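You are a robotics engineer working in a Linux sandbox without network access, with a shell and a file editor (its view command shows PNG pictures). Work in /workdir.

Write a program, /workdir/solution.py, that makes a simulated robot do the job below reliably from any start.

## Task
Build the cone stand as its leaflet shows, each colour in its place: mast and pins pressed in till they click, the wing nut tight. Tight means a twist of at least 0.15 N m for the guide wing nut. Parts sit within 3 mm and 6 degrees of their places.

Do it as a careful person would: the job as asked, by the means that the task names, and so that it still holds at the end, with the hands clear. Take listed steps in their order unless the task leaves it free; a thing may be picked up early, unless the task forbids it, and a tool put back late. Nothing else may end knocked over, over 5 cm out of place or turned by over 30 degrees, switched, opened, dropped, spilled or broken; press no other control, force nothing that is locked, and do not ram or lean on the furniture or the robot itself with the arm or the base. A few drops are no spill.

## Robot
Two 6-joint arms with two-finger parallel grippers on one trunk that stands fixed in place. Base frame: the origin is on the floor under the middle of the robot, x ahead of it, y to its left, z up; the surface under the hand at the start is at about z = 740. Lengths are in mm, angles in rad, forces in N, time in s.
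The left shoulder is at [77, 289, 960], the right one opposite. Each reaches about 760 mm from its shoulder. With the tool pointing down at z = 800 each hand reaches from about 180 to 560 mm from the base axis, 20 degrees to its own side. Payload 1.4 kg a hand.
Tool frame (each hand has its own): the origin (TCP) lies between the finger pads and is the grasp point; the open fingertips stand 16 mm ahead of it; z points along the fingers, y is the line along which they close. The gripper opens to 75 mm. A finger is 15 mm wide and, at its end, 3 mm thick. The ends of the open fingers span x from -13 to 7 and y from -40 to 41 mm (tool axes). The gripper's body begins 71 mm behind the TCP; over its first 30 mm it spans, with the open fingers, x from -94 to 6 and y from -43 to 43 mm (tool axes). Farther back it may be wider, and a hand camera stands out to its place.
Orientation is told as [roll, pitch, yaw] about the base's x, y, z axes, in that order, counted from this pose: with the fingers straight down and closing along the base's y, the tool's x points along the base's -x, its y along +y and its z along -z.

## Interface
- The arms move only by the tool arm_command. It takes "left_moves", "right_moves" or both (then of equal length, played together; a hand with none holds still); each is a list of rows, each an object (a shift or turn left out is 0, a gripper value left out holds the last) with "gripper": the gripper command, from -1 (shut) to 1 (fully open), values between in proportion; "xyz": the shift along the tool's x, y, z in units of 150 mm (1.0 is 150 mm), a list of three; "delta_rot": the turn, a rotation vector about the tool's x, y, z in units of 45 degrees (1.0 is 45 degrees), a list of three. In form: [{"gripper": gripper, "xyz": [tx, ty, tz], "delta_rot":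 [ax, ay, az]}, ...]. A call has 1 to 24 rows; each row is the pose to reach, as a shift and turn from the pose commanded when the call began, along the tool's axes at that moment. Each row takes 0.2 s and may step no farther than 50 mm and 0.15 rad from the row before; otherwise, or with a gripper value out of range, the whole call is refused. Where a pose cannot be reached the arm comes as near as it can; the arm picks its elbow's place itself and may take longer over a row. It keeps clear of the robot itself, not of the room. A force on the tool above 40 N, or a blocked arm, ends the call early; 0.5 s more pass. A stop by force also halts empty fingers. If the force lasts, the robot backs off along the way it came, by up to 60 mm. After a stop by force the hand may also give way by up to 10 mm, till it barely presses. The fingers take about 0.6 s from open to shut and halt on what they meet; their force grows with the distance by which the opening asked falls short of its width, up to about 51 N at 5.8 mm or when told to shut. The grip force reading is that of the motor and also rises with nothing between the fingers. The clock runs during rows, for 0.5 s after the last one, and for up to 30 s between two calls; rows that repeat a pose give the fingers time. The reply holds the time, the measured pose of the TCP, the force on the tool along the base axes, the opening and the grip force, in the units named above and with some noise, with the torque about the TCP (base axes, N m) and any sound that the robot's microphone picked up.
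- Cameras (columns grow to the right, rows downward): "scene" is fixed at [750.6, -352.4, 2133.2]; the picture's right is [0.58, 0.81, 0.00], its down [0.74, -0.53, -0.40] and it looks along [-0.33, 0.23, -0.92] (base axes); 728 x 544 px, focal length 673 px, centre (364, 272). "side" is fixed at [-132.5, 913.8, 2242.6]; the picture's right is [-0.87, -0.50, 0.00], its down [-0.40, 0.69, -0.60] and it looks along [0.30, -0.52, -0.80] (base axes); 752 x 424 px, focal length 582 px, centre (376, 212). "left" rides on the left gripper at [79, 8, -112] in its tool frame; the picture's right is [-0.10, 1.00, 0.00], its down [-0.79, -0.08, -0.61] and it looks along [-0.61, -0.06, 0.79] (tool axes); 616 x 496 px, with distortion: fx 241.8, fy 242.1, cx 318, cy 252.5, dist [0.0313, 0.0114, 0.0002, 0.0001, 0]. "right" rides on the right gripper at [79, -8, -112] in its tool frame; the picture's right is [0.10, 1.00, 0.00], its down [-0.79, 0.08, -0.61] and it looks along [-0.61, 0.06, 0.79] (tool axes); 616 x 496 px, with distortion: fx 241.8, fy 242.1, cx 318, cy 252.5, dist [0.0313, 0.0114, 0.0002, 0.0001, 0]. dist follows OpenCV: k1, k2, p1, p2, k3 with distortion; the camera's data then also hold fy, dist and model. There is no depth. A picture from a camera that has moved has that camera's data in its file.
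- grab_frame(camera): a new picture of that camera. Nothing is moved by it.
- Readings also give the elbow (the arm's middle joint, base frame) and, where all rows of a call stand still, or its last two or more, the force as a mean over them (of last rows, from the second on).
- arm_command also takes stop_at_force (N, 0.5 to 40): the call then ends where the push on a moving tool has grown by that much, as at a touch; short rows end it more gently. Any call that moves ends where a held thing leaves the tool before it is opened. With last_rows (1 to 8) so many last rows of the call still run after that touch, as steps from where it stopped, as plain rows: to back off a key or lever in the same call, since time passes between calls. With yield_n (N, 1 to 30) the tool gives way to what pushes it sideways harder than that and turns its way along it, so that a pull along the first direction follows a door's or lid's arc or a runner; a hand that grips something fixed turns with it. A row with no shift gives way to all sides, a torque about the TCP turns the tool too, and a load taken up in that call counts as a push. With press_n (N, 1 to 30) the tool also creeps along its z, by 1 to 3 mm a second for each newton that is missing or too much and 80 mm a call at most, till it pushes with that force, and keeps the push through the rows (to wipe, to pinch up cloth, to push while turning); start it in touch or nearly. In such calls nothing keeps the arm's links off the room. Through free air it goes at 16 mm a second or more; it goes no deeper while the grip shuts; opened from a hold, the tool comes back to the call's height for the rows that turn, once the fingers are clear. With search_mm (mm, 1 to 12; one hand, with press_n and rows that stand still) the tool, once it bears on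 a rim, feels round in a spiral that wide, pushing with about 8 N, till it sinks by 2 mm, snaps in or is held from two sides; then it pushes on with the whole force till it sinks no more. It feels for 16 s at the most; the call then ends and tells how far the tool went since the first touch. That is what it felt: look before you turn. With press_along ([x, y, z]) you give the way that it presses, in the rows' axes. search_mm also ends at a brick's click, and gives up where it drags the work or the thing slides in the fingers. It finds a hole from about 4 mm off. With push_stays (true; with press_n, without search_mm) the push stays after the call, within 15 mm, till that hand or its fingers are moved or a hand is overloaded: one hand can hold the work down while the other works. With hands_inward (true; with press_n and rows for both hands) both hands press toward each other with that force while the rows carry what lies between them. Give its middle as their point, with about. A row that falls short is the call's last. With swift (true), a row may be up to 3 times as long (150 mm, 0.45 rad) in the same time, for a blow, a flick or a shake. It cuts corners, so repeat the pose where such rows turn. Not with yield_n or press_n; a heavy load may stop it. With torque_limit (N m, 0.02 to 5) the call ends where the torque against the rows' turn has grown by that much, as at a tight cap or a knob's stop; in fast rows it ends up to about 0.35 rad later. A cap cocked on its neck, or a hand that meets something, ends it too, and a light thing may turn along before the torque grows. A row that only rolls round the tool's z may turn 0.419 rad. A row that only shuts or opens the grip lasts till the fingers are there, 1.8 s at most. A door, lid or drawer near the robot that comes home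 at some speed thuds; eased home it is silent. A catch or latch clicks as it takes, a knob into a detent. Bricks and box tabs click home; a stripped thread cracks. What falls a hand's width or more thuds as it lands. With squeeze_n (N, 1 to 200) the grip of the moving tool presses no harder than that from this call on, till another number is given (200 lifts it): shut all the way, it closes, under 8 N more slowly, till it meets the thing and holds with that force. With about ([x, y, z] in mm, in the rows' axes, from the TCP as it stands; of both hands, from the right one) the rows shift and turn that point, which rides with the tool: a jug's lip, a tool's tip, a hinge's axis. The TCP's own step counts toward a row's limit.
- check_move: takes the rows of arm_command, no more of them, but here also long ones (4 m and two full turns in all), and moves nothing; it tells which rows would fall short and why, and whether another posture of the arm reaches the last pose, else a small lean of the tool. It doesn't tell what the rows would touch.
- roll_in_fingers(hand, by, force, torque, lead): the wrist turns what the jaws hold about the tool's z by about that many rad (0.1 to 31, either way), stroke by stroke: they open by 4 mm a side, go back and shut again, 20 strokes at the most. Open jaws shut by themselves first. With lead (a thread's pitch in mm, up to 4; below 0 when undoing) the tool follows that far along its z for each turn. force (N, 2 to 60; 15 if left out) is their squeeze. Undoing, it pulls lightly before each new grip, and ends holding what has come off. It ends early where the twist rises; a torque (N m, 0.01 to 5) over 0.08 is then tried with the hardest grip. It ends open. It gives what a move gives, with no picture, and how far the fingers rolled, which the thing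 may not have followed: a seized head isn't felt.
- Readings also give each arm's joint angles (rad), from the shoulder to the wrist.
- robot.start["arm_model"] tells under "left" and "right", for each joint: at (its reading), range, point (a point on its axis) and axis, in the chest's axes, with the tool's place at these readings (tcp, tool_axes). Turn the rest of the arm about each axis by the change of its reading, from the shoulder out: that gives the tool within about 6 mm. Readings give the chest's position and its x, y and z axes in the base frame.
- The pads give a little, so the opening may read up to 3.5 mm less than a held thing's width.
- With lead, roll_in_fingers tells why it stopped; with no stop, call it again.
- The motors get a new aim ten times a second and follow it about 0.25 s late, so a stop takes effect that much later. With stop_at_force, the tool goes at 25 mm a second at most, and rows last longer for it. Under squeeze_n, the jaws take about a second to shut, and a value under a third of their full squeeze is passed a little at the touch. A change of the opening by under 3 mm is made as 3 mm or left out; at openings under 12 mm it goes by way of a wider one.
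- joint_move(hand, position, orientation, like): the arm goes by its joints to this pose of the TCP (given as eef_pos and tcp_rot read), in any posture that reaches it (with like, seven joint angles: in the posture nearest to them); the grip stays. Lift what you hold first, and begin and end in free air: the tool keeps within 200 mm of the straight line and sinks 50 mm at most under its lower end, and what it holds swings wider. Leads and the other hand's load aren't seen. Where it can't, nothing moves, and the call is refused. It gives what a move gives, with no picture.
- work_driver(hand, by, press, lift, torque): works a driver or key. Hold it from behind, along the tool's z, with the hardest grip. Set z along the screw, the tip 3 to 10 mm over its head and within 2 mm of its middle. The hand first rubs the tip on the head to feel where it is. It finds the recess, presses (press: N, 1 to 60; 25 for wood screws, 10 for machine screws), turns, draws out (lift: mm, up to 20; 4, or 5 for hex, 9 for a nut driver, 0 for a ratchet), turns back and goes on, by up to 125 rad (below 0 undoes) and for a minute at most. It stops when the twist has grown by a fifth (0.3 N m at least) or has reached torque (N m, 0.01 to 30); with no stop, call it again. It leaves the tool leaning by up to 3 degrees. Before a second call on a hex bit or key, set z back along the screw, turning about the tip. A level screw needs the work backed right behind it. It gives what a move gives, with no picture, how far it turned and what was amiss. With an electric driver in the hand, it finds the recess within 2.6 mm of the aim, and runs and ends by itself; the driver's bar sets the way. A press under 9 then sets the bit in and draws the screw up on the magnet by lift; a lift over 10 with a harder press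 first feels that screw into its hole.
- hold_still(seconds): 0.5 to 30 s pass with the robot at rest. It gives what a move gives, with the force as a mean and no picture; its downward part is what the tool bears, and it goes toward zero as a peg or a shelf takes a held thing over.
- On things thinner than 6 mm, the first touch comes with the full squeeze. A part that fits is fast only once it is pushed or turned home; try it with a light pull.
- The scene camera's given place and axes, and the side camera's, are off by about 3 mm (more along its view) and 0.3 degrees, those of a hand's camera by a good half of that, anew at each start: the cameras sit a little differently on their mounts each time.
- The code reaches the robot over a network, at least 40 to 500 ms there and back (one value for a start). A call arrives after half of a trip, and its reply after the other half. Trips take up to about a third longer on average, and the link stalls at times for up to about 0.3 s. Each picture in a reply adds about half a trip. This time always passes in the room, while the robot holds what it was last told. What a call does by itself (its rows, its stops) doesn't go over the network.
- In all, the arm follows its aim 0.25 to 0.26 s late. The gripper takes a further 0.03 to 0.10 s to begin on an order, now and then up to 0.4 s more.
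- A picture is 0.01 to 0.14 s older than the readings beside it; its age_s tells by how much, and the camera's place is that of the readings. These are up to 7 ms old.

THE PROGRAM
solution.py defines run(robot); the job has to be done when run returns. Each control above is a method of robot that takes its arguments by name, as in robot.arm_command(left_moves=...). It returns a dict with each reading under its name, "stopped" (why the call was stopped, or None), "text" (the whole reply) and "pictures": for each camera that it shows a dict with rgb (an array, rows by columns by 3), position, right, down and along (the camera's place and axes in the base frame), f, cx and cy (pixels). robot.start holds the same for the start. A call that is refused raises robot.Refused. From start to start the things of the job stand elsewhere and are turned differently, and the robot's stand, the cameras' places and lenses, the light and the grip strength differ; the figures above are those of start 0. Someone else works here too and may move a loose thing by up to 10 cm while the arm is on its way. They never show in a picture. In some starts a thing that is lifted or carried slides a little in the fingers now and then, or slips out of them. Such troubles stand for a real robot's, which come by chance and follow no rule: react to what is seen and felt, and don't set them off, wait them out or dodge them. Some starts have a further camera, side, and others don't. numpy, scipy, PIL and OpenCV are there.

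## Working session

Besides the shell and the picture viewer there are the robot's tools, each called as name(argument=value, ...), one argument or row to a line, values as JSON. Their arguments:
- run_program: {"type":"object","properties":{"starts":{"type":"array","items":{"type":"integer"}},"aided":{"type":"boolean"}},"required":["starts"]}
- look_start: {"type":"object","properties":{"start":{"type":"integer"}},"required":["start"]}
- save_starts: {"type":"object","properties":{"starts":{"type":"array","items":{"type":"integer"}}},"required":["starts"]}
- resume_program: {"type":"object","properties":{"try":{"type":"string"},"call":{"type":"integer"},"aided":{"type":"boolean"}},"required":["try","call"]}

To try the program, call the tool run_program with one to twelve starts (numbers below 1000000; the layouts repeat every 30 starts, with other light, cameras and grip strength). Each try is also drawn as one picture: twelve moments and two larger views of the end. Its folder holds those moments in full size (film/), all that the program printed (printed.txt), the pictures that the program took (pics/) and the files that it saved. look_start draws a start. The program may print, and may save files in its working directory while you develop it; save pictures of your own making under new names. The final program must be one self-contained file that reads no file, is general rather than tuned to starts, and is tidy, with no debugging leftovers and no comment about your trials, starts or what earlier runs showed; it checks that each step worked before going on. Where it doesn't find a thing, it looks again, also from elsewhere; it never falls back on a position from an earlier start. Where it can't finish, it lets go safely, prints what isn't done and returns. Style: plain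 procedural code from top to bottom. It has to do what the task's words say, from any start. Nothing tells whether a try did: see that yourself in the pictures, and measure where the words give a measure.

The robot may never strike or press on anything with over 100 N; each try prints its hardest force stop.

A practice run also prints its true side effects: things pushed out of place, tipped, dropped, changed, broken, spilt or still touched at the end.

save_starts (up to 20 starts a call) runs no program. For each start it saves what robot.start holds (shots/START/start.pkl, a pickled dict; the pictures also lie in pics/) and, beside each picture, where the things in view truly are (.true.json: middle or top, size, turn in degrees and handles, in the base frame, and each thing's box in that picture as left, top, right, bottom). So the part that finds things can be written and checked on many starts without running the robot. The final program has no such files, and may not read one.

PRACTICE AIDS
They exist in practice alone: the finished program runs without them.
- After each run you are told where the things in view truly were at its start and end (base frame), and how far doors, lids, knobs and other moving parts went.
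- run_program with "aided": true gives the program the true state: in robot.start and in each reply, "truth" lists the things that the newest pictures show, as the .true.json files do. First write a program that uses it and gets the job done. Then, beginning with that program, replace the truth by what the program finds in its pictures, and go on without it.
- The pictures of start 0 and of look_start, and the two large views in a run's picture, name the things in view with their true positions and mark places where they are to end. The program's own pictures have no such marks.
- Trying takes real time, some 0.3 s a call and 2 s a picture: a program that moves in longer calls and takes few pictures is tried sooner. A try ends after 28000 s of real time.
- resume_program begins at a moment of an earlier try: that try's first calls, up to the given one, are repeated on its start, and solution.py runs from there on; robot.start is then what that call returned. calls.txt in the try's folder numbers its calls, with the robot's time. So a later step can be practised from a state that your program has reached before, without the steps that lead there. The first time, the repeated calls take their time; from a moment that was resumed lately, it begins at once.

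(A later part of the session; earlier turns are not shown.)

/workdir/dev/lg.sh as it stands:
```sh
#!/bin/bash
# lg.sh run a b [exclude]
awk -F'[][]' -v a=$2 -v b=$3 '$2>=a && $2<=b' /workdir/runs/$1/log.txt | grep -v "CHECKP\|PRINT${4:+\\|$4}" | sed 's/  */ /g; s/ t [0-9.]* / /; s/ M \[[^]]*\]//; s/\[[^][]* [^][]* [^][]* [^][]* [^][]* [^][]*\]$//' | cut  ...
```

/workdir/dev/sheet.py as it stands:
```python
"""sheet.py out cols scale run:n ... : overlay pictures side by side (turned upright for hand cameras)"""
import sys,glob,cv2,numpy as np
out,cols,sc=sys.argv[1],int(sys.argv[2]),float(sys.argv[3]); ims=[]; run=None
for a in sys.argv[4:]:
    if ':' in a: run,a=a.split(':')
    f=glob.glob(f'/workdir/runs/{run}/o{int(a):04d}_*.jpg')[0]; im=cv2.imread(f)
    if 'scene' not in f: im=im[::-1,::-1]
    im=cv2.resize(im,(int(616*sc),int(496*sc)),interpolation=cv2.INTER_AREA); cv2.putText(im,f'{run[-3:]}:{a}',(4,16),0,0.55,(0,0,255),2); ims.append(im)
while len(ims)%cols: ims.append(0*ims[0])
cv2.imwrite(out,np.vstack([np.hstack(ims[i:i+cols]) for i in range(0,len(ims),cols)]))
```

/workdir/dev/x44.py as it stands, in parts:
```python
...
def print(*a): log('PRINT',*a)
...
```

```bash
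cd /workdir; R=051_start170; W=150 dev/lg.sh $R 1049 1165 'off \[|^\[[0-9]*\] [lr] [12][0-9] ' | cut -c1-130 | head -120
```

```text
[1049] fit left base:0.62/184 boar:0.72/23 guid:0.83/86 mast:0.77/20 dish:0.91/24 dish:0.80/30 dish:0.70/13 gold:0.62/91 blue:0.66
[1049] home nut 0.44 gain 0.12 
[1049] fit left nut:0.64/111
[1049] PLAN nut None
[1049] HUNT nut
[1050] l 20 [365.9, 198.6, 1148.2] F [2.2, -1.6, 3.6] w 55.4 0.2
[1051] l 20 [99.9, 561.7, 1137.3] F [1.9, -1.4, 0.4] w 55.4 0.1
[1052] r 11 [100.7, -559.7, 1137.8] F [1.8, 1.2, -3.2] w 42.7 0.0
[1053] fit scene 
[1054] l 14 [241.4, 479.7, 1204.7] F [-0.9, -0.1, 0.3] w 55.4 0.0
[1055] l 14 [399.3, 192.2, 1129.0] F [-4.1, 1.9, -5.3] w 55.4 0.1
[1056] l 14 [628.9, 40.2, 834.9] F [-2.7, 1.5, 0.8] w 55.4 0.0
[1057] fit left boar:0.53/31 pad:0.48/20
[1057] fit left nut:0.50/68
[1058] l 2 [630.1, 59.4, 846.6] F [8.1, -2.6, -0.7] w 55.4 0.0
[1059] fit left base:0.62/188 boar:0.63/36 guid:0.75/76 mast:0.75/25 dish:0.90/27 dish:0.88/26 dish:0.81/20 gold:0.62/133 blue:0.7
[1059] home nut 0.45 gain 0.03 
[1059] fit left nut:0.43/68
[1060] l 15 [568.3, 111.5, 829.0] F [4.3, 0.6, -0.9] w 55.4 0.1
[1061] l 14 [551.7, 161.4, 819.7] F [2.7, -1.4, -0.8] w 55.4 0.0
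[1062] fit left 
[1062] fit left nut:0.45/97
[1063] l 15 [517.6, 147.3, 842.8] F [7.1, -1.2, 0.1] w 55.4 0.1
[1064] l 15 [526.5, 140.0, 864.6] F [4.3, 0.6, -0.7] w 55.4 0.0
[1065] fit left base:0.79/189 boar:0.82/81 rack:0.60/438 guid:0.70/148 mast:0.69/128 dish:0.90/50 dish:0.88/7 gold:0.73/147 coll:0
[1065] home nut 0.15 gain 0.11 
[1065] fit left nut:0.34/115
[1066] l 15 [496.7, 155.1, 836.9] F [-8.6, -0.7, 0.5] w 55.4 0.0
[1067] l 14 [508.9, 170.3, 820.2] F [-10.2, -1.2, 0.6] w 55.4 0.0
[1068] fit left 
[1069] l 14 [554.1, 112.4, 815.6] F [-1.3, 1.2, -0.3] w 55.4 0.0
[1070] l 14 [628.5, 50.8, 835.9] F [-3.7, 0.2, 1.5] w 55.4 0.1
[1071] fit left 
[1071] fit left 
[1072] l 7 [664.1, 70.7, 846.4] F [4.6, 0.3, -0.5] w 55.4 0.1
[1073] fit left base:0.61/167 boar:0.85/32 guid:0.86/199 mast:0.77/92 dish:0.91/10 dish:0.76/18 whit:0.73/79 coll:0.79/80 pad:0.66
[1073] home nut 0.40 gain 0.19 
[1073] fit left 
[1074] fit scene 
[1074] HUNT nut
[1075] l 19 [349.5, 217.2, 1145.2] F [2.3, -0.7, 1.8] w 55.4 0.0
[1076] l 19 [99.0, 560.9, 1137.8] F [-1.0, -0.6, 0.0] w 55.4 0.2
[1077] fit scene 
[1078] l 20 [324.8, 287.6, 1154.1] F [0.1, 1.4, 2.9] w 55.4 0.1
[1079] l 20 [624.8, 45.1, 830.3] F [0.0, 1.1, -0.5] w 55.4 0.1
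[1080] fit left 
[1080] fit left nut:0.47/70
[1081] l 4 [641.1, 16.8, 827.3] F [-10.7, 3.3, 0.7] w 55.4 0.1
[1082] fit left base:0.57/181 boar:0.70/25 guid:0.85/127 mast:0.89/21 dish:0.91/21 dish:0.82/31 dish:0.67/14 gold:0.72/76 blue:0.6
[1082] home nut 0.48 gain 0.05 
[1082] fit left nut:0.48/70
[1082] fit left nut:0.64/119
[1083] l 3 [634.7, 28.0, 827.3] F [13.2, -3.3, -1.3] w 55.4 0.0
[1084] fit left base:0.61/187 boar:0.69/18 guid:0.82/83 mast:0.82/18 dish:0.90/25 dish:0.79/30 gold:0.69/93 blue:0.67/140 whit:0.6
[1084] home nut 0.44 gain 0.05 
[1084] fit left nut:0.58/118
[1085] l 15 [572.4, 99.9, 819.6] F [5.6, -0.6, -0.8] w 55.4 0.1
[1086] l 14 [553.5, 161.0, 821.2] F [6.6, -0.4, -2.4] w 55.4 0.1
[1087] fit left 
[1087] fit left nut:0.55/96
[1088] l 15 [517.9, 147.1, 843.2] F [0.6, -0.6, -0.5] w 55.4 0.0
[1089] l 15 [526.3, 139.5, 864.2] F [4.4, -0.6, -0.7] w 55.4 0.1
[1090] fit left base:0.80/190 boar:0.82/81 rack:0.59/439 guid:0.75/141 mast:0.67/127 dish:0.90/51 dish:0.90/6 gold:0.72/147 coll:0
[1090] home nut 0.23 gain 0.20 
[1090] fit left nut:0.35/79
[1091] l 14 [520.0, 144.5, 818.8] F [-8.5, 0.5, -0.5] w 55.4 0.0
[1092] l 13 [523.1, 152.7, 786.5] F [-7.8, 1.6, 0.7] w 55.4 0.0
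[1093] fit left 
[1094] l 15 [564.3, 108.5, 815.9] F [-2.3, 1.4, -0.4] w 55.4 0.0
[1095] l 14 [627.3, 51.0, 834.9] F [4.3, -1.1, -1.3] w 55.4 0.0
[1096] fit left 
[1096] fit left 
[1097] l 12 [553.4, 264.4, 1069.1] F [5.1, 0.4, 0.3] w 55.4 0.0
[1098] l 11 [312.0, 394.4, 1142.1] F [1.4, 0.7, 2.3] w 55.4 0.1
[1099] l 20 [599.7, 68.5, 869.7] F [-4.0, 0.8, 0.2] w 55.4 0.0
[1100] fit left 
[1100] fit left nut:0.70/94
[1101] l 5 [631.8, 23.3, 825.8] F [0.3, 0.4, 1.2] w 55.4 0.1
[1102] fit left base:0.61/187 boar:0.67/20 guid:0.83/81 mast:0.73/17 dish:0.90/25 dish:0.78/30 dish:0.59/8 gold:0.68/92 blue:0.64/
[1102] home nut 0.42 gain 0.04 
[1102] fit left nut:0.62/116
[1102] PLAN nut None
[1103] l 12 [620.4, 45.7, 784.3] F [6.5, -1.7, -2.1] w 43.9 0.0
[1104] fit left nut:0.65/110
[1104] moved [ 0.3 0. -0.3] [-1.3 -1.3 -0.1] 
[1105] l 4 [630.9, 27.8, 768.1] F [-6.7, 1.6, 1.9] w 43.9 0.0
[1106] fit left nut:0.56/120 gold:0.50/39
[1106] moved [ 0.4 -0. 0.1] [-1.7 -2.6 -0.2] 
[1107] l 3 [636.6, 20.3, 763.0] F [-2.3, 0.5, 0.4] w 43.9 0.0
[1107] off [-1.16 1.52 2.12]
[1108] l 2 [638.2, 18.9, 761.7] F [-1.9, 1.3, 1.3] w 43.9 0.1
[1108] off [0.61 0.03 0.97]
[1109] l 3 [639.0, 18.3, 760.4] F [-1.3, 1.2, 3.0] w 43.9 0.0
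[1109] off [-0.5 0.7 1.2] [-0. -0.2 0.2]
[1110] l 1 {'squeeze_n': 30} [640.2, 16.3, 761.1] F [1.0, -0.6, 1.7] w 0.0 29.5
[1111] l 1 [637.8, 15.3, 760.6] F [-0.1, 0.9, 1.9] w 44.4 0.0
[1112] l 7 [620.4, 44.9, 782.4] F [6.5, -2.5, -2.5] w 44.4 0.1
[1113] l 12 [562.9, 282.4, 1035.2] F [4.8, 0.2, 0.7] w 44.4 0.1
[1114] l 11 [310.8, 394.5, 1141.0] F [0.6, -1.5, -0.8] w 44.4 0.1
[1114] TROUBLE the nut was missed by the fingers 
[1115] fit scene 
[1115] HUNT nut
[1116] l 11 [102.4, 562.8, 1143.2] F [1.1, -1.1, 0.0] w 44.4 0.1
[1117] fit scene 
[1118] l 16 [279.3, 479.7, 1145.9] F [-1.1, 0.4, -1.7] w 44.4 0.0
[1119] l 15 [411.4, 228.1, 1089.7] F [-4.6, 2.4, -4.9] w 44.4 0.1
[1120] l 15 [552.0, 161.1, 819.6] F [-7.2, 1.4, 0.3] w 44.4 0.0
[1121] fit left 
[1121] fit left nut:0.45/110
[1122] l 15 [518.4, 145.7, 843.1] F [8.1, 0.3, -1.3] w 44.4 0.1
[1123] l 15 [526.3, 139.5, 864.6] F [5.7, -0.5, -1.8] w 44.4 0.1
[1124] fit left base:0.81/188 boar:0.82/82 rack:0.59/439 guid:0.71/121 mast:0.69/127 dish:0.89/51 dish:0.89/6 gold:0.76/143 coll:0
[1124] home nut 0.22 gain 0.17 
[1124] fit left nut:0.36/83
[1125] l 9 [628.9, 36.3, 836.7] F [-7.5, 2.1, 1.8] w 44.4 0.0
[1126] fit left pad:0.55/16
[1126] fit left nut:0.63/89
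[1127] l 12 [537.6, 289.2, 1072.1] F [5.5, -0.1, 2.4] w 44.4 0.0
[1128] l 10 [311.4, 393.8, 1142.1] F [2.7, -0.2, 2.5] w 44.4 0.1
[1129] l 12 [532.2, 278.3, 1103.8] F [-5.5, -0.8, -5.2] w 44.4 0.2
```

```bash
cd /workdir; R=051_start170; grep -E "^\[(113[0-9]|114[0-9])\]" runs/$R/log.txt | grep -v -E "\] [lr] " | cut -c1-60,200-260; python3 dev/sheet.py /tmp/s.png 3 0.8 $R:1100 $R:1102 $R:1104 $R:1106 $R:1126 $R:1140
```

```text
[1130]     l 12  t 2007.3 [628.5, 52.0, 847.0] F [-6.8, 1.5,
[1131]   fit left base:0.62/190 boar:0.63/34 guid:0.75/91 ma
[1131]   home nut 0.49 gain 0.05 [-0.15  0.2  -0.49 -7.24 -1
[1131]   fit left nut:0.65/95
[1131] PLAN nut None
[1131] HUNT nut
[1132]     l 17  t 2014.5 [321.7, 236.2, 1141.8] F [0.9, -0.
[1133]     l 16  t 2018.4 [99.2, 562.7, 1135.8] F [1.1, -1.1
[1134]   fit scene 
[1135]     l 15  t 2025.5 [273.8, 477.3, 1155.0] F [0.2, 3.4
[1136]     l 15  t 2029.2 [410.5, 226.6, 1091.5] F [-4.4, -0
[1137]     l 15  t 2032.8 [553.3, 161.3, 820.8] F [-4.3, 0.5
[1138]   fit left 
[1138]   fit left nut:0.44/108
[1139]     l 14  t 2038.9 [526.9, 137.1, 839.2] F [5.7, 0.4,
[1140]     l 14  t 2042.4 [512.0, 132.3, 866.4] F [4.5, -0.2
[1141]   fit left base:0.71/167 boar:0.87/92 rack:0.54/383 g8 pad:0.88/2 wash:0.90/7
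[1141]   home nut 0.16 gain 0.20 [-0.75  1.11  0.57  0.31  4
[1141]   fit left nut:0.14/88
[1142]     l 13  t 2048.8 [625.0, 33.9, 838.3] F [-12.5, 3.0
[1143]   fit left 
[1143]   fit left nut:0.70/92
[1144]     l 12  t 2055.9 [532.9, 287.5, 1078.8] F [5.2, 0.5
[1145]     l 10  t 2058.6 [309.6, 393.2, 1140.7] F [1.8, 0.0
[1146]     l 14  t 2062.3 [551.6, 298.7, 1134.7] F [-5.1, -0
[1147]     l 13  t 2065.5 [631.7, 48.6, 847.2] F [-8.6, 1.3,
[1148]   fit left base:0.59/189 boar:0.74/37 guid:0.71/96 ma
[1148]   home nut 0.53 gain 0.08 [ 0.    0.55  0.17  0.03 -2
[1148]   fit left nut:0.74/87
[1149]   fit scene nut:0.86/32
[1149] PLAN nut None
[1149] TROUBLE no hand gets to the nut 
[1149] CHECKPOINT trouble cpu 244 wall 2738 MB 210Traceback (most recent call last):
  File "/workdir/dev/sheet.py", line 6, in <module>
    f=glob.glob(f'/workdir/runs/{run}/o{int(a):04d}_*.jpg')[0]; im=cv2.imread(f)
      ~~~~~~~~~~~~~~~~~~~~~~~~~~~~~~~~~~~~~~~~~~~~~~~~~~~~~^^^
IndexError: list index out of range
```

View /tmp/s.png

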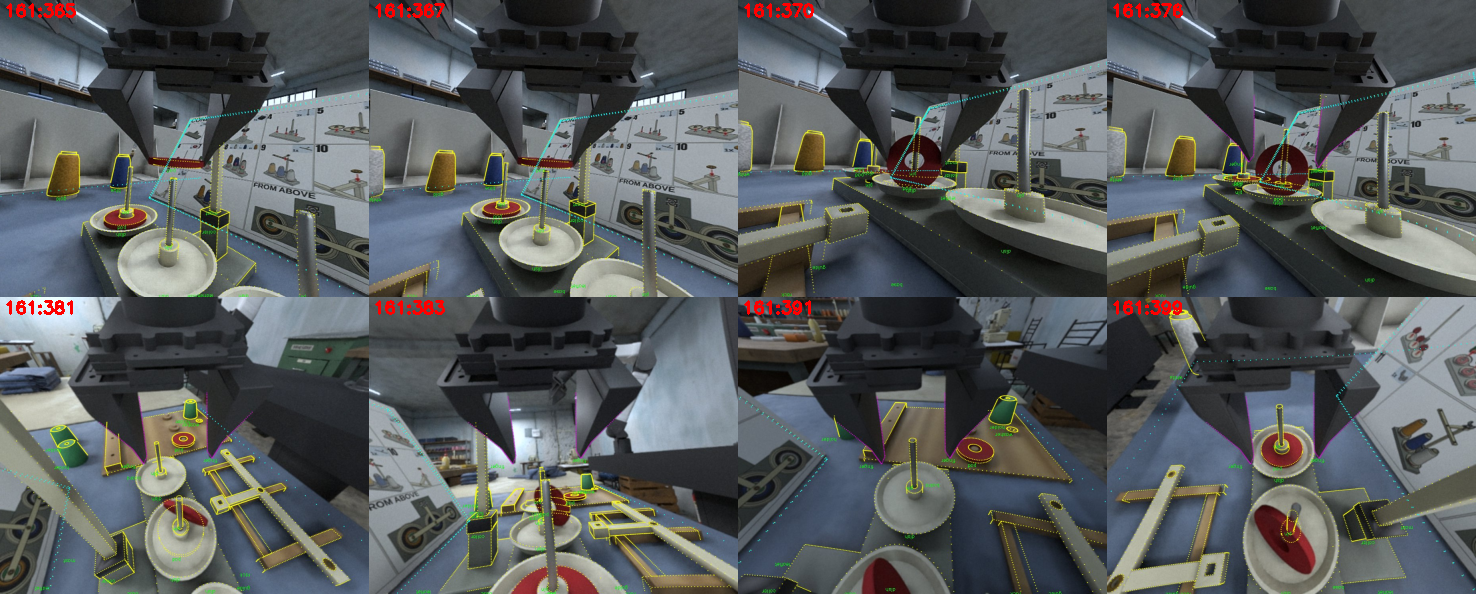

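```bash
cd /workdir; R=051_start170; python3 dev/sheet.py /tmp/s.png 3 0.8 $R:1100 $R:1102 $R:1106 $R:1126 $R:1143 $R:1148
```

```text
(no output)
```

View /tmp/s.png

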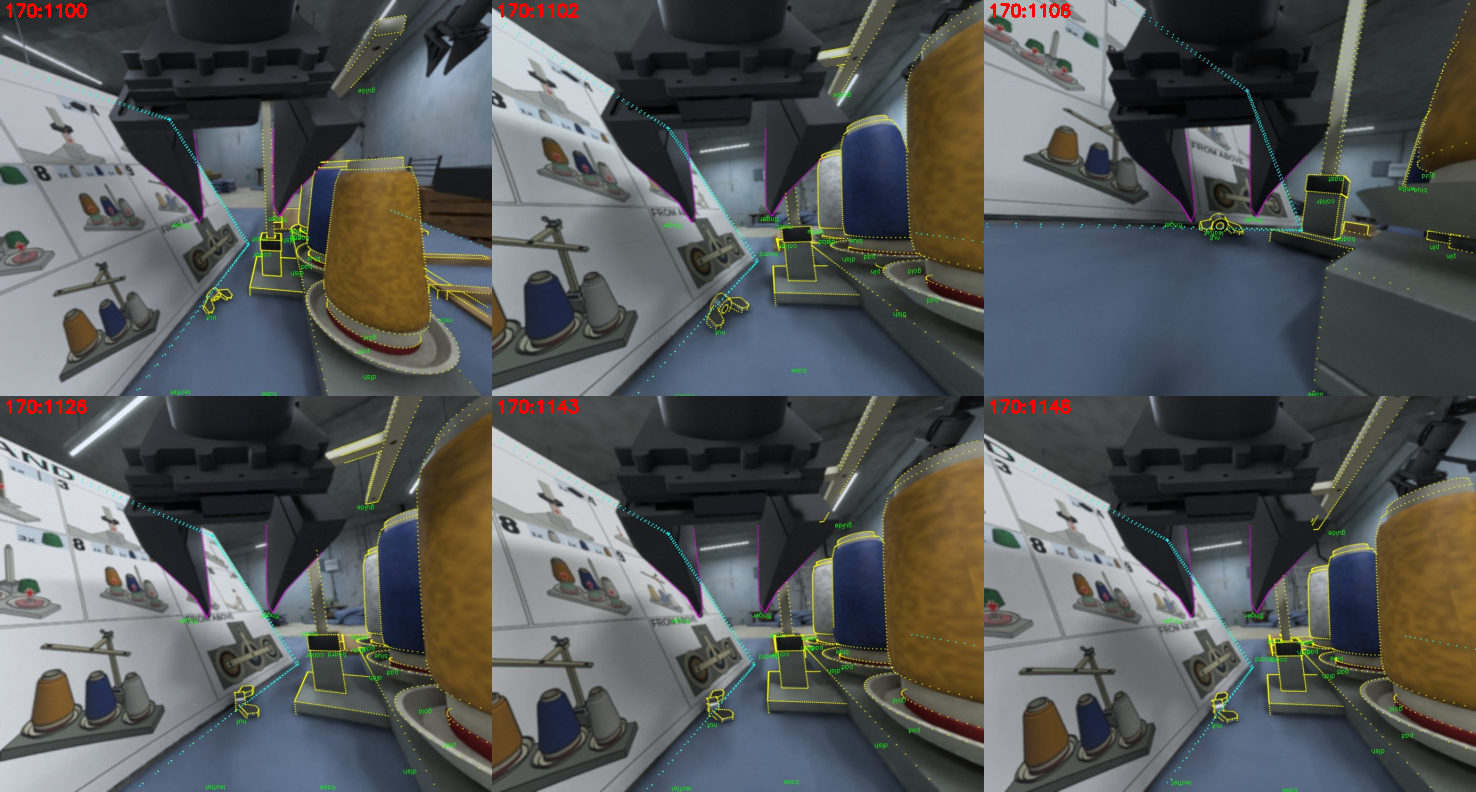

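```bash
cd /workdir; for r in runs/0{39,44,47,49,51}_start*; do grep -H "TROUBLE the nut has left" $r/log.txt | sed 's/runs.//; s/.log.txt//'; done; for x in 173 198 182; do for n in $(grep "TROUBLE the nut has left" runs/051_start$x/log.txt | sed 's/\[//; s/\].*//'); do echo "== $x $n"; grep "PLAN nut" runs/051_start$x/log.txt; W=150 dev/lg.sh 051_start$x $((n-9)) $n 'fit|home' | cut -c1-140; done; done
```

```text
047_start142:[870] TROUBLE the nut has left the fingers 
047_start147:[947] TROUBLE the nut has left the fingers 
049_start167:[1008] TROUBLE the nut has left the fingers 
049_start168:[922] TROUBLE the nut has left the fingers 
051_start170:[981] TROUBLE the nut has left the fingers 
051_start173:[939] TROUBLE the nut has left the fingers 
051_start173:[995] TROUBLE the nut has left the fingers 
051_start182:[804] TROUBLE the nut has left the fingers 
051_start198:[1190] TROUBLE the nut has left the fingers 
== 173 939
[927] PLAN nut ('right', 65, '2.4', '[ 502.7 -225.7  764.9] [-176.2  -29.7   96.4]')
[948] PLAN nut ('right', 2, '3.6', '[ 522.4 -176.9  764.4] [ 176.9   41.8 -138.7]')
[973] PLAN nut ('left', 55, '2.6', '[310.  162.2 754.8] [179.5 -28.9 119.5]')
[930] fit right nut:0.77/94
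[930] moved [-0.2 -0.2 -0.2] [ 0.6 0.6 -0.3] 
[931] r 4 [502.6, -234.5, 780.0] F [0.6, 0.5, 1.1] w 47.0 0.1
[932] fit right nut:0.77/95
[932] moved [-0.2 -0.3 -0.1] [ 1. 0.9 -0.4] 
[933] r 3 [499.7, -227.9, 769.1] F [1.2, -0.8, 2.0] w 47.0 0.0
[933] off [ 0.23 -0.77 2.88]
[934] r 2 [499.0, -227.5, 766.2] F [-7.4, 1.0, 0.8] w 47.0 0.0
[934] off [-0.51 -0.36 -0.09]
[935] r 2 [499.5, -227.5, 766.1] F [-0.1, -0.8, 1.5] w 47.0 0.1
[935] off [-0.4 -0.2 -0. ] [0.2 0.2 0.2]
[936] r 1 {'squeeze_n': 30} [500.7, -227.0, 765.5] F [4.0, -2.5, 1.5] w 34.4 26.5
[937] r 4 [498.0, -227.1, 776.9] F [0.7, -1.5, -0.9] w 34.4 26.4
[938] fit right nut:0.83/75
[938] in hand [-0.4 -0.1 2.3] [ 0.2 -0.3 -0.4] 
[939] r 16 [544.4, -168.3, 846.1] F [-4.8, -0.2, -0.1] w 0.0 41.0 stopped in row 8 (right hand): the held thing left the tool; the commanded
[939] TROUBLE the nut has left the fingers 
== 173 995
[927] PLAN nut ('right', 65, '2.4', '[ 502.7 -225.7  764.9] [-176.2  -29.7   96.4]')
[948] PLAN nut ('right', 2, '3.6', '[ 522.4 -176.9  764.4] [ 176.9   41.8 -138.7]')
[973] PLAN nut ('left', 55, '2.6', '[310.  162.2 754.8] [179.5 -28.9 119.5]')
[986] fit left nut:0.78/74
[986] in hand [-1.2 0.1 1.3] [-0.3 0.1 0.2] 
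[986] rel [-4.8 -2.3 24.41] 
[986] off [-4.14 -2.41 8.41]
[987] l 3 [577.7, 11.3, 1006.4] F [0.0, -1.1, 1.3] w 34.0 26.8
[987] off [ 0.19 -0.57 0.94]
[988] fit left nut:0.77/74
[988] in hand [-1.1 0.1 1.1] [-0.2 0.4 -0.1] 
[988] rel [-0.86 -0.22 16.07] 
[988] off [-0.26 -0.22 4.07]
[989] l 2 [577.2, 10.7, 999.7] F [1.7, -1.6, 2.2] w 34.0 26.6
[989] off [-0.21 0.31 -2.73]
[990] l 2 [573.7, 13.7, 1001.1] F [-1.3, 0.9, 1.8] w 19.6 22.5 stopped in row 2 (left hand): the held thing left the tool; the commanded pos
[991] load 0.24 [ 8. -0. -24.] [0. 0. 0.]
[991] home nut 0.29 gain 0.35 
[991] fit left nut:0.50/85
[991] in hand [ 5. 0.6 -3.7] [-0.3 9.1 -1. ] 
[992] r 17 [537.1, -84.5, 1025.0] F [-7.4, -0.7, -1.7] w 42.5 0.1
[993] load 0.12 [ 2. -0. -14.] [0. 0. 0.]
[993] home nut 0.27 gain 0.14 
[993] fit right nut:0.43/56
[993] in hand [5.8 0.5 0. ] [ 0.3 3.9 -1.8] 
[994] r 17 [310.5, -390.2, 1140.6] F [2.0, 0.1, 2.7] w 42.5 0.1
[994] off [-10.71 11.04 -5.3 ]
[995] l 4 [571.7, 17.5, 1002.5] F [-2.8, 0.6, 5.7] w 9.6 26.7
[995] TROUBLE the nut has left the fingers 
== 198 1190
[1163] PLAN nut ('right', 64, '2.1', '[ 355.1 -304.3  764. ] [-176.9  -36.4   82.4]')
[1181] fit right nut:0.74/102
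[1181] in hand [-1.4 -0.1 0.6] [0.5 1.4 0.5] 
[1182] l 11 [381.9, 426.3, 1085.1] F [0.0, 0.5, 1.8] w 26.4 0.0
[1183] l 10 [406.5, 132.8, 1029.0] F [0.4, 0.2, 1.3] w 26.4 0.1
[1184] fit left nut:0.90/12
[1184] in hand [-1.5 -0.1 0.8] [0.6 1.4 0.5] 
[1185] l 12 [309.5, 395.9, 1138.2] F [1.5, -0.8, -2.8] w 26.4 0.0
[1185] off [0.33 1.11 0.22]
[1186] r 2 [470.1, 54.3, 1015.7] F [4.2, 3.4, 1.8] w 34.2 28.9
[1186] off [1.06 1.43 4.11]
[1187] r 2 [469.4, 53.1, 1014.0] F [0.8, 0.5, 1.2] w 34.2 28.6
[1187] off [-0.12 0.62 2.72]
[1188] r 2 [469.4, 51.8, 1010.7] F [-2.3, -2.0, 0.2] w 34.2 28.7
[1188] off [-0.49 -0.46 -0.41]
[1189] r 3 [471.5, 52.7, 1008.8] F [1.1, 0.5, 1.8] w 33.9 28.9
[1190] r 4 [468.5, 50.0, 1002.1] F [-0.1, 0.2, 0.1] w 12.8 27.7 stopped in row 2 (right hand): the held thing left the tool; the commanded p
[1190] TROUBLE the nut has left the fingers 
== 182 804
[775] PLAN nut ('right', 68, '2.4', '[ 485.1 -444.1  765. ] [-177.7   -1.1  102.7]')
[795] r 2 [576.5, -39.0, 991.1] F [0.1, 1.0, 1.0] w 34.4 26.2
[795] off [ 0.01 0.25 -0.85]
[796] fit right nut:0.79/110
[796] in hand [-0.6 -0.2 -0.8] [-0.3 0.8 1. ] 
[797] l 15 [448.3, 443.6, 1116.1] F [-3.5, -1.7, -2.5] w 26.3 0.0
[798] l 14 [499.1, 37.1, 1044.1] F [-4.1, 1.8, -0.9] w 26.3 0.1
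[799] fit left nut:0.89/9
[799] in hand [-1.1 -0.2 -0.3] [-0.3 0.7 1.1] 
[800] l 15 [317.5, 399.6, 1156.1] F [1.4, -0.2, 1.7] w 26.3 0.1
[800] off [ 1.41 -0.87 0.88]
[801] r 2 [574.3, -37.5, 990.5] F [1.0, 0.8, 0.1] w 34.4 25.9
[801] off [ 0.23 -1.33 0.15]
[802] r 2 [574.1, -36.2, 990.0] F [1.5, -0.7, 0.5] w 34.4 25.7
[802] off [-0.01 -0.05 -0.24]
[803] r 3 [575.1, -37.9, 986.9] F [0.5, 1.7, 2.2] w 20.2 0.1 stopped in row 3 (right hand): the held thing left the tool; the commanded pose
[804] r 6 [575.0, -37.9, 986.1] F [1.7, 0.4, 2.1] w 12.9 27.6
[804] TROUBLE the nut has left the fingers 
```

```bash
cd /workdir; for r in runs/0{39,44,47,49,51}_start*; do echo -n "$(basename $r): "; grep -E "PLAN nut|TROUBLE the nut|PULL" $r/log.txt | sed -E "s/^\[[0-9]+\] *//; s/PLAN nut \('(.)[a-z]*', ([0-9]+), '([0-9.]+)', '\[[^]]*\] \[ *([-0-9.]+) +([-0-9.]+).*/\1\2(c\3 p\5)/; s/TROUBLE the nut has left.*/LEFT/; s/PULL.*/P/; s/TROUBLE the nut//; s/PLAN nut//" | tr '\n' ' '; echo; done | grep -v ': $' | cut -c1-170; grep -n -A12 "^def nut\|'nut':" src/b_shapes.py | head -50
```

```text
039_start105:  right 15 1.6 [ 565.6 -523.2  756.9] [-178.6  -32.8   37.6] P 
039_start109:  right 4 2.3 [ 415.2 -467.5  756.3] [179.6  38.2 174.8]  left 16 2.1 [264.8 133.7 764.1] [-161.4  -20.    84.2]  was missed by the fingers  left 18 1.8 [253
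039_start114:  right 15 1.6 [ 407.2 -534.   755.4] [179.8 -32.7  67.4] P 
039_start117:  right 23 2.7 [ 598.3 -451.3  758.7] [-178.7   21.7 -144. ]  right 17 1.9 [ 382.7 -427.   771.9] [163.3 -10.8 154.3] P 
039_start99:  left 6 3.0 [ 240.6 -283.7  762. ] [150.9  48.3  60.3]  was missed by the fingers 
044_start23:  right 69 4.9 [ 535.2 -306.6  767.8] [ 179.5   24.1 -124.3]  left 19 1.9 [360.2 175.8 756.3] [179.7 -18.4 149.3] 
044_start26:  right 42 1.8 [ 300.7 -203.4  757.7] [-179.2  -20.1 -175.3] 
044_start28:  right 64 5.2 [ 274.2 -257.8  761. ] [-178.3   -6.1  175.5]  right 17 1.6 [ 333.9 -359.9  763.8] [-179.1  -38.    92.1] 
044_start3:  right 67 4.5 [ 276.  -539.5  760. ] [-178.7   21.1   76.6]  right 18 2.1 [308.5  60.2 761. ] [ 168.3   -1.5 -118.2] 
044_start9:  right 53 5.4 [ 243.9 -298.9  760.7] [-178.2   -0.5  174.7]  right 16 2.1 [ 296.2 -220.4  771.4] [ 162.6  -20.2 -114.6] 
047_start121: r68(c4.3 p13.9) l17(c1.9 p-8.9)  was missed by the fingers  l59(c6.9 p35.2) l18(c2.6 p0.2)  was missed by the fingers  l20(c2.9 p-7.) l16(c2.6 p-23.6)  was 
047_start123: r6(c2.1 p57.) r12(c1.0 p32.6) P 
047_start124: r16(c2.4 p-19.7)  was missed by the fingers  r14(c2.3 p49.9) P 
047_start126: r17(c1.8 p-11.) P 
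047_start128: l20(c2.8 p-8.1) l15(c1.7 p-30.) P 
047_start134: r18(c2.2 p-4.7)  was missed by the fingers  r68(c5.1 p12.6) l17(c2.9 p-5.7)  was missed by the fingers  l20(c3.1 p-7.) l18(c2.8 p-1.1) P 
047_start142: l58(c4.3 p29.3) l17(c2.4 p-6.5) LEFT r16(c1.5 p66.1) P 
047_start147: r23(c2.4 p48.3) r19(c2.3 p-17.3) r19(c2.1 p-18.2) r19(c2.4 p-17.5) r17(c2.2 p-10.7)  was missed by the fingers  r19(c2.3 p-16.8) r17(c2.4 p-10.5)  was misse
049_start150: r21(c2.5 p1.6) r26(c2.5 p-23.7) P 
049_start152: r90(c4.2 p12.7) l26(c1.9 p-23.) P 
049_start155: r18(c1.8 p-0.8) P 
049_start157: r16(c2.0 p-20.7) P 
049_start159: r75(c5.8 p2.6) r56(c2.2 p-20.3) P 
049_start162: r79(c4.0 p33.4) r79(c4.4 p1.9) r18(c2.6 p-29.) P 
049_start163: l17(c1.9 p-11.1) P 
049_start165: r15(c1.9 p-29.7) P 
049_start166:  None  None r17(c2.0 p-38.1) P 
049_start167: r66(c2.0 p-21.6) LEFT r26(c2.1 p-22.8) P 
049_start168: r65(c2.7 p-31.6) LEFT 
049_start169: r4(c2.5 p42.8) l18(c2.0 p-28.4) P 
051_start160: r56(c2.0 p-16.9) P 
051_start170: r65(c2.6 p-31.1) LEFT  None  None  was missed by the fingers   None  None  None  None  None  None  None  None  None  None  None  None 
051_start173: r65(c2.4 p-29.7) LEFT r2(c3.6 p41.8) l55(c2.6 p-28.9) LEFT 
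051_start174: r17(c2.0 p-9.8) P 
051_start175: r5(c2.7 p49.7) r13(c1.4 p38.5) P 
051_start176: r45(c2.3 p0.9) P 
051_start178: r42(c3.1 p-31.9) P 
051_start179: r15(c1.7 p-29.9) P 
051_start182: r68(c2.4 p-1.1) LEFT 
051_start198: r64(c2.1 p-36.4) LEFT 
212:    'nut': model(cone(0, 7.1, 8.2, 7.1, 'chrome', bore=3.1), round_hole(3.1, 0, -1), round_hole(3.1, 8.2),
213-                 *[moved(turn(Z, a), prism(WING, -2.25, 2.25, 'chrome', hidden=(5,))) for a in (0, np.pi)],
214-                 halo(23, 15, 0), moved(shift(z=10) @ LYING, halo(24, 17, 0)), repeats=2,
215-                 layings=[[UPRIGHT], [LYING, TIPPED]],
216-                 rests=(LYING, UPRIGHT, TIPPED, UPSIDE_DOWN, *LYING @ turn(Z, np.array([-16, -8, 8, 16]) * DEG))),
217-    'finger': finger(),
218-    'trunk': model(bulk(box((-80, 160), (-427, 427), (795, 856), 'black')), bulk(box((-90, -5), (-42, 42), (850, 1900), 'black'))),
219-    'neighbours': model(bulk(box((20, 900), (12, 400), (0, 295), 'paper'))),
220-}
221-
222-
223-# ---------------------------------------------------------------- the arms as balls (x, y, z, radius)
224-
```

```bash
cd /workdir; python3 - <<'E'
import ast
s=open('src/c_vision.py').read(); L=s.split('\n')
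for n in ast.parse(s).body:
    if isinstance(n,ast.FunctionDef) and n.name in('home_in','loosen','assume','match','search','floor_under','laid_down','doubt','put','put_seen','colour_match','mark_taken','attach'): print('\n'.join(L[n.lineno-1:n.end_lineno]),'\n')
print([n.name for n in ast.parse(s).body if isinstance(n,ast.FunctionDef)])
E
```

```text
def doubt(along, about):
    """Six standard deviations from mm and degrees."""
    return np.r_[np.broadcast_to(along, 3), np.broadcast_to(about, 3) * DEG] 

def put(thing, local, sigmas, parent=None):
    """Forgets what was known of the thing's pose and starts anew."""
    thing.local, thing.parent = local, parent
    world.cov[thing.slot], world.cov[:, thing.slot] = 0, 0
    loosen(thing, sigmas) 

def loosen(thing, sigmas, about=np.eye(4)):
    """Adds doubt to the thing's pose, in the axes of a frame that sits at about in it."""
    spread = carry_over(inverse(about)) * sigmas
    world.cov[thing.slot, thing.slot] += spread @ spread.T 

def attach(thing, parent, alike=np.eye(4)):
    """From now on the thing moves with that parent. Its own axes may be turned by a turn that leaves it alike."""
    local = inverse(pose(parent)) @ pose(thing) @ alike
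    tie(thing, carry_over(alike) @ sway(thing) - carry_over(local) @ sway(parent))
    thing.local, thing.parent = local, parent 

def assume(thing, other, local, sigmas, about=np.eye(4)):
    """Takes in that the thing sits at local in the other frame, as far as these doubts go in the axes at about."""
    now = inverse(pose(other)) @ pose(thing)
    rows = carry_over(about) @ (sway(thing) - carry_over(now) @ sway(other))
    gain = world.cov @ rows.T @ np.linalg.inv(rows @ world.cov @ rows.T + np.diag(np.square(sigmas)))
    correct(gain @ pose_step(inverse(now @ about) @ local @ about))
    world.cov -= gain @ rows @ world.cov
    world.cov = (world.cov + world.cov.T) / 2 

def put_seen(thing, T, sigmas, camera):
    """Like put, for a thing that this camera saw lying on the table: it shares the camera's error."""
    ray = T[:3, 3] - pose(camera)[:3, 3]
    level = np.diag([1.0, 1, 1, 0, 0, 1])
    level[:3, Z] -= ray / ray[Z]
    to_base = np.kron(np.eye(2), T[:3, :3])
    thing.local, thing.parent = T, None
    tie(thing, to_base.T @ level @ to_base @ carry_over(inverse(pose(camera)) @ T) @ sway(camera))
    loosen(thing, sigmas) 

def colour_match(picture, shape, poses, blur=0, most=60):
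    """For each pose, from -1 to 1, whether the shape's faces have their colours. Chrome that mirrors the floor looks like it."""
    views = inverse(picture.pose) @ poses
    eyes = inverse(views)[:, None, :3, 3]
    total, weight = 0, 1e-6
    for colour, spots in shape.paint.items():
        spots = spots[::1 + len(spots) // most]
        sight = unit(eyes - spots[:, :3])
        facing = np.sum(sight * spots[:, 3:], -1)
        rising = np.sum((2 * facing[..., None] * spots[:, 3:] - sight) * poses[:, None, Z, :3], -1)
        facing = np.clip(facing, 0, 0.6) * (np.clip(0.5 + 3 * rising, -0.3, 1) if colour == 'chrome' else 1)
        points = apply(views, spots[:, :3])
        pixels = project(picture, points)
        counts = facing * in_sight(picture, points, pixels) * ~read_at(picture.taken, pixels)
        total = total + np.sum(counts * (2 * read_at(likeness(picture, colour, blur), pixels) - 1), 1)
        weight = weight + abs(facing).sum(1)
    return total / weight 

def mark_taken(picture, things):
    """Marks the pixels that these things account for. A deck stays free but for its edges."""
    taken = np.zeros(picture.depth.shape, np.uint8)
    for thing in things:
        view = inverse(picture.pose) @ pose(thing)
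        if thing.model.deck:
            samples, facing = outline(thing.model, inverse(view)[:3, 3])
            ends = apply(view, samples[facing, None, :3] + samples[facing, None, 3:] * np.array([[-0.5], [0.5]]))
            cv2.polylines(taken, project(picture, ends[ends[:, 0, Z] > 20]).round().astype(np.int32), False, 1, 2)
        margin = 8 * (thing.kind in ROUGH if picture.name == 'scene' else thing.kind == 'trunk')
        for _, corners in thing.model.solids[bool(thing.model.deck):]:
            points = apply(view, corners + margin * np.sign(corners - corners.mean(0)))
            if points[:, Z].min() > 20:
                hull = cv2.convexHull(project(picture, points).round().astype(np.int32))
                cv2.fillConvexPoly(taken, hull, 1)
                cv2.polylines(taken, [hull], True, 1, 2)
    picture.taken = taken > 0 

def match(pictures, shape, poses, spread=0.0):
    scores = 0
    for picture in pictures:
        blur = blur_for(picture, poses[0, :3, 3], spread)
        scores += in_lots(lambda lot: 0.5 * colour_match(picture, shape, lot, blur // 2) + edge_match(picture, shape, lot, blur), poses)
    return scores / len(pictures) 

def home_in(thing, pictures, sigmas, about=np.eye(4)):
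    """If the thing matches the pictures clearly better close by, moves it there and loosens its pose. Returns the best match."""
    start = pose(thing) @ about
    for picture in pictures:
        mark_taken(picture, ())
    reach = np.linalg.norm(sigmas[:3]) + 0.5 * np.linalg.norm(sigmas[3:]) * thing.model.radius

    def score(steps, scale):
        return (match(pictures, thing.model, start @ step_pose(steps) @ inverse(about), 0.4 * reach * scale)
                - 0.004 * np.sum(np.square(steps / (sigmas + 1e-9)), 1))

    step, best = climb(score, np.diag(sigmas), rounds=8)
    gain = best - score(np.zeros((1, 6)), 0.06)[0]
    log('  home', thing.kind, '%.2f gain %.2f' % (best, gain), step / doubt(1, 1))
    if gain > 0.08:
        thing.local = thing.local @ about @ step_pose(step) @ inverse(about)
        loosen(thing, 0.6 * sigmas, about)
    return best 

def floor_under(points, without=None):
    """The height of the table, or of the deck that lies on it, under these points."""
    height = np.full(points.shape[:-1], TABLE)
    for thing in known():
        if thing.model.deck and thing is not without:
            half_x, half_y, top = thing.model.deck
            local = apply(inverse(pose(thing)), points)
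            height = np.where((abs(local[..., X]) < half_x) & (abs(local[..., Y]) < half_y), TABLE + top, height)
    return height 

def laid_down(thing, poses):
    """The poses, raised or lowered till the thing touches what is under it."""
    skin = apply(poses, thing.model.skin)
    floor = TABLE if thing.model.deck or thing.kind in ROUGH else floor_under(skin, thing)
    return shift(z=np.max(floor - skin[..., Z], -1) - 30 * (thing.kind == 'table')) @ poses 

def search(thing, pictures, centre, radius, rests=None, yaws=None, seeds=6):
    """Looks for the thing lying about. Returns guesses (score, pose, doubts), the best one first."""
    shape = thing.model
    centred = shift(*-shape.middle)
    pitch = float(np.clip(shape.radius / 9, 3, 12)) if thing.kind not in ('mast', 'guide', 'rack', 'pin') else 5.0
    x, y = np.meshgrid(*[np.arange(-r, r + 1, pitch) for r in np.broadcast_to(radius, 2)])
    places = np.c_[x.ravel(), y.ravel(), 0 * x.ravel()] + (*centre[:2], 0)
    fixture = shape.deck or thing.kind in ROUGH
    places = places if fixture else places[on_table(places, 30 * (pictures[-1].name != 'scene'))]
    places[:, Z] = TABLE if fixture else floor_under(places, thing)
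    for picture in pictures:
        mark_taken(picture, [other for other in known() if other is not thing and other.kind not in ('table', 'neighbours')
                             and not (other.kind == 'rack' and thing.kind in ('mast', 'guide'))])
    found = []
    for rest in (shape.rests if rests is None else rests) if len(places) else ():
        period = 2 * np.pi / (1 if abs(rest[Z, Z]) < 0.999 else shape.repeats or 1e9)
        turns = np.arange(0, period, np.clip(1.3 * pitch / shape.radius, 3 * DEG, 20 * DEG)) if yaws is None else yaws
        lying = shift(z=-apply(rest @ centred, shape.skin)[:, Z].min() - 30 * (thing.kind == 'table')) @ rest @ centred
        height = (lying @ np.r_[shape.middle, 1])[Z]
        fits = 0
        for picture in pictures:
            points = apply(inverse(picture.pose), places + (0, 0, height))
            pixels = project(picture, points)
            size = int(np.clip(0.3 * shape.radius * picture.lens.f[0] / np.abs(points[:, Z]).mean(), 2, 12))
            hints = cv2.dilate(likeness(picture, next(iter(shape.paint)), 1) * ~picture.taken, np.ones((size, size)))
            fits = fits + read_at(hints, pixels) * in_sight(picture, points, pixels)
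        likely = places if fixture else places[fits > 0.4 * fits.max()]
        likely = likely[world.random.permutation(len(likely))[:6000]]
        for yaw in turns if len(likely) else ():
            poses = shift(*likely.T) @ turn(Z, yaw) @ lying
            scores = in_lots(lambda lot: sum(colour_match(picture, shape, lot, blur_for(picture, likely[0], pitch / 2), 24)
                                             for picture in pictures), poses)
            poses = poses[np.argsort(-scores)[:30 + 8000 // len(turns)]]
            scores = match(pictures, shape, poses, pitch / 2)
            found += [(scores[i], poses[i].copy(), rest, height) for i in np.argsort(-scores)[:3 + 40 // len(turns)]]
    chosen = []
    for _, T, rest, height in sorted(found, key=lambda entry: -entry[0]):
        if len(chosen) < seeds and all(mismatch(shape, T, other) > 0.35 * min(shape.radius, 60) for other, _, _ in chosen):
            chosen.append((T, rest, height))
    return sorted((settle_guess(thing, pictures, *guess, pitch) for guess in chosen), key=lambda entry: -entry[0]) 

['doubt', 'reserve', 'add_frame', 'add_thing', 'known', 'put', 'loosen', 'error_terms', 'true_joints', 'readings_for', 'true_links', 'joints_at', 'pose', 'sway', 'correct', 'tie', 'attach', 'assume', 'put_seen', 'note_joints', 'note', 'given_pose', 'set_up', 'project', 'read_at', 'in_sight', 'hidden_by', 'robot_balls', 'robot_depth', 'tints', 'balance', 'develop', 'photograph', 'oddness', 'likeness', 'grain', 'outline', 'in_lots', 'colour_match', 'edge_match', 'mark_taken', 'blur_for', 'match', 'climb', 'root', 'nudge', 'aim_roughly', 'home_in', 'edge_peaks', 'trace', 'sights_of', 'sight_floor', 'fit', 'floor_under', 'laid_down', 'on_table', 'search', 'mismatch', 'settle_guess']
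```

```bash
cd /workdir; sed -n 160,212p src/b_shapes.py
```

```text
    ring = round_about(16) * (half_x, half_y, 0) + (0, 0, z)
    return piece(paint=[('not steel', np.vstack([np.c_[ring, 0 * ring + (0, 0, facing)] for facing in (1, -1)]))])


def finger():
    edges = [line(np.array(a, float), np.array(b, float), (1, 0, 0), (0, 0, -1))
             for track in (FINGER_BACK, FINGER_EDGE, [FINGER_BACK[0], FINGER_EDGE[0]]) for a, b in zip(track, track[1:])]
    return model(piece(edges), bulk(box((0, 1), (2, 3), (0, 1), 'black')))


def table():
    """Counted from its near left corner."""
    corner, up = np.zeros(3), (0, 0, 1)
    spots = [(u, -9, 0, *up) for u in np.arange(20, 800, 40)] + [(9, -u, 0, *up) for u in np.arange(20, 800, 40)]
    return model(piece([line(corner, np.array(end), up, up) for end in ((830.0, 0, 0), (0, -830.0, 0))], paint=[('table', np.array(spots))]),
                 bulk(box((0, 830), (-1300, 0), (-30, 0), 'table')))


MODELS = {
    'table': table(),
    'leaflet': model(prism([(0, 0), (3, -2), (161, 256), (158, 258)], -205, 205, 'paper'),
                     bulk(prism([(0, 0), (190, 0), (150, 240)], -212, 212, 'paper'))),
    'board': model(box((-150, 150), (-105, 105), (0, 8), 'wood'), box((120, 150), (-100, 100), (8, 22), 'wood', hidden=(0,)),
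                   *[bulk(moved(shift(-30, y), cone(8, 8, 23, 8, 'wood'))) for y in (-72, 0, 72)],
                   bulk(moved(shift(-110), cone(8, 4, 22, 3, 'wood'))), deck=(150, 105, 8)),
    'rack': model(*[box((-57, 57), (y - 5, y + 5), (0, 12), 'wood') for y in (-75, 0, 75)],
                  *[box((37, 49), y, (0, 12), 'wood') for y in ((-70, -5), (5, 70))], deck=(57, 80, 12)),
    'base': model(box((-40, 40), (-145, 145), (0, 20), 'base'), box((40, 100), (-40, 40), (0, 10), 'base', hidden=(3,)),
                  box((63, 87), (-12, 12), (10, 45), 'base'), moved(shift(75), square_hole(5.2, 45)),
                  *[moved(shift(0, y), round_hole(3.1, 20)) for y in PIN_PLACES], deck=(40, 145, 20)),
    'mast': model(box((-4.95, 4.95), (-4.95, 4.95), (0, MAST_LENGTH), 'cream'), *mast_tip(),
                  bands('cream', (2, 5, MAST_LENGTH - 5, MAST_LENGTH - 2)),
                  bands('not cream', (-5, -2, MAST_LENGTH + 2, MAST_LENGTH + 5)), rests=(LYING,), repeats=4),
    'mast tip': model(*mast_tip()),
    'wood end': model(bulk(box((-4, 4), (-4, 4), (0, 6), 'cream')), bands('cream', (1, 3, 6)), bands('not cream', (-1, -3, -6))),
    'collar': model(box((-13, 13), (-13, 13), (0, 14), 'black'), square_hole(5.5, 14), square_hole(5.5, 0, -1),
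                    rests=(UPRIGHT, LYING), layings=[[UPRIGHT], [LYING]], repeats=4),
    'pin': model(cone(0, 9, 8, 9, 'steel', bore=3), cone(8, 2.9, PIN_TOP - 1, 2.9, 'steel', rims=(1,)),
                 bulk(cone(-12, 2.9, 0, 2.9, 'steel')), rests=(turn(X, 94 * DEG),), repeats=0),
    'dish': model(round_hole(43, 9), cone(4, 8.7, 16, 8.7, 'cream', bore=3.2, rims=(1,)), round_hole(3.2, 16),
                  piece(paint=cone(0, 36, 4, 36, 'cream', bore=9).paint), bulk(cone(0, 36, 4, 39, 'cream')),
                  *[bulk(moved(turn(Z, a), box((37, 42), (-17, 17), (4, 9), 'cream'))) for a in np.arange(8) * np.pi / 4],
                  rests=(UPRIGHT, turn(X, 170 * DEG)), repeats=0),
    'pad': felt_pad(), 'held pad': felt_pad(0.945),
    'holder': model(cone(0, 22.5, 45.5, 17.5, 'green', bore=3.4, rims=(-1,)), cone(45.5, 17.5, 50, 14.1, 'green', bore=3.4, rims=(1,)),
                    round_hole(3.4, 50), round_hole(3.4, 0, -1),
                    rests=(UPRIGHT, turn(X, 97 * DEG), UPSIDE_DOWN), layings=[[UPRIGHT], [turn(X, 97 * DEG)]], repeats=0),
    'gold': spool('gold'), 'blue': spool('blue'), 'white': spool('white'),
    'guide': model(box((-81.8, -68.2), (-108, 108), (0.2, 7.8), 'cream'), box((-68.2, -10), (-6, 6), (0, 8), 'cream', hidden=(1, 3)),
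                   box((-10, 10), (-10, 10), (0, 12), 'cream'), square_hole(3.65, 12), square_hole(3.65, 0, -1),
                   *[moved(shift(-75, y), round_hole(4.7, 8.5)) for y in PIN_PLACES]),
    'washer': model(cone(0, 9, 2, 9, 'brass', bore=3, rims=(1,)), round_hole(3, 2), repeats=0),
    'nut': model(cone(0, 7.1, 8.2, 7.1, 'chrome', bore=3.1), round_hole(3.1, 0, -1), round_hole(3.1, 8.2),
```

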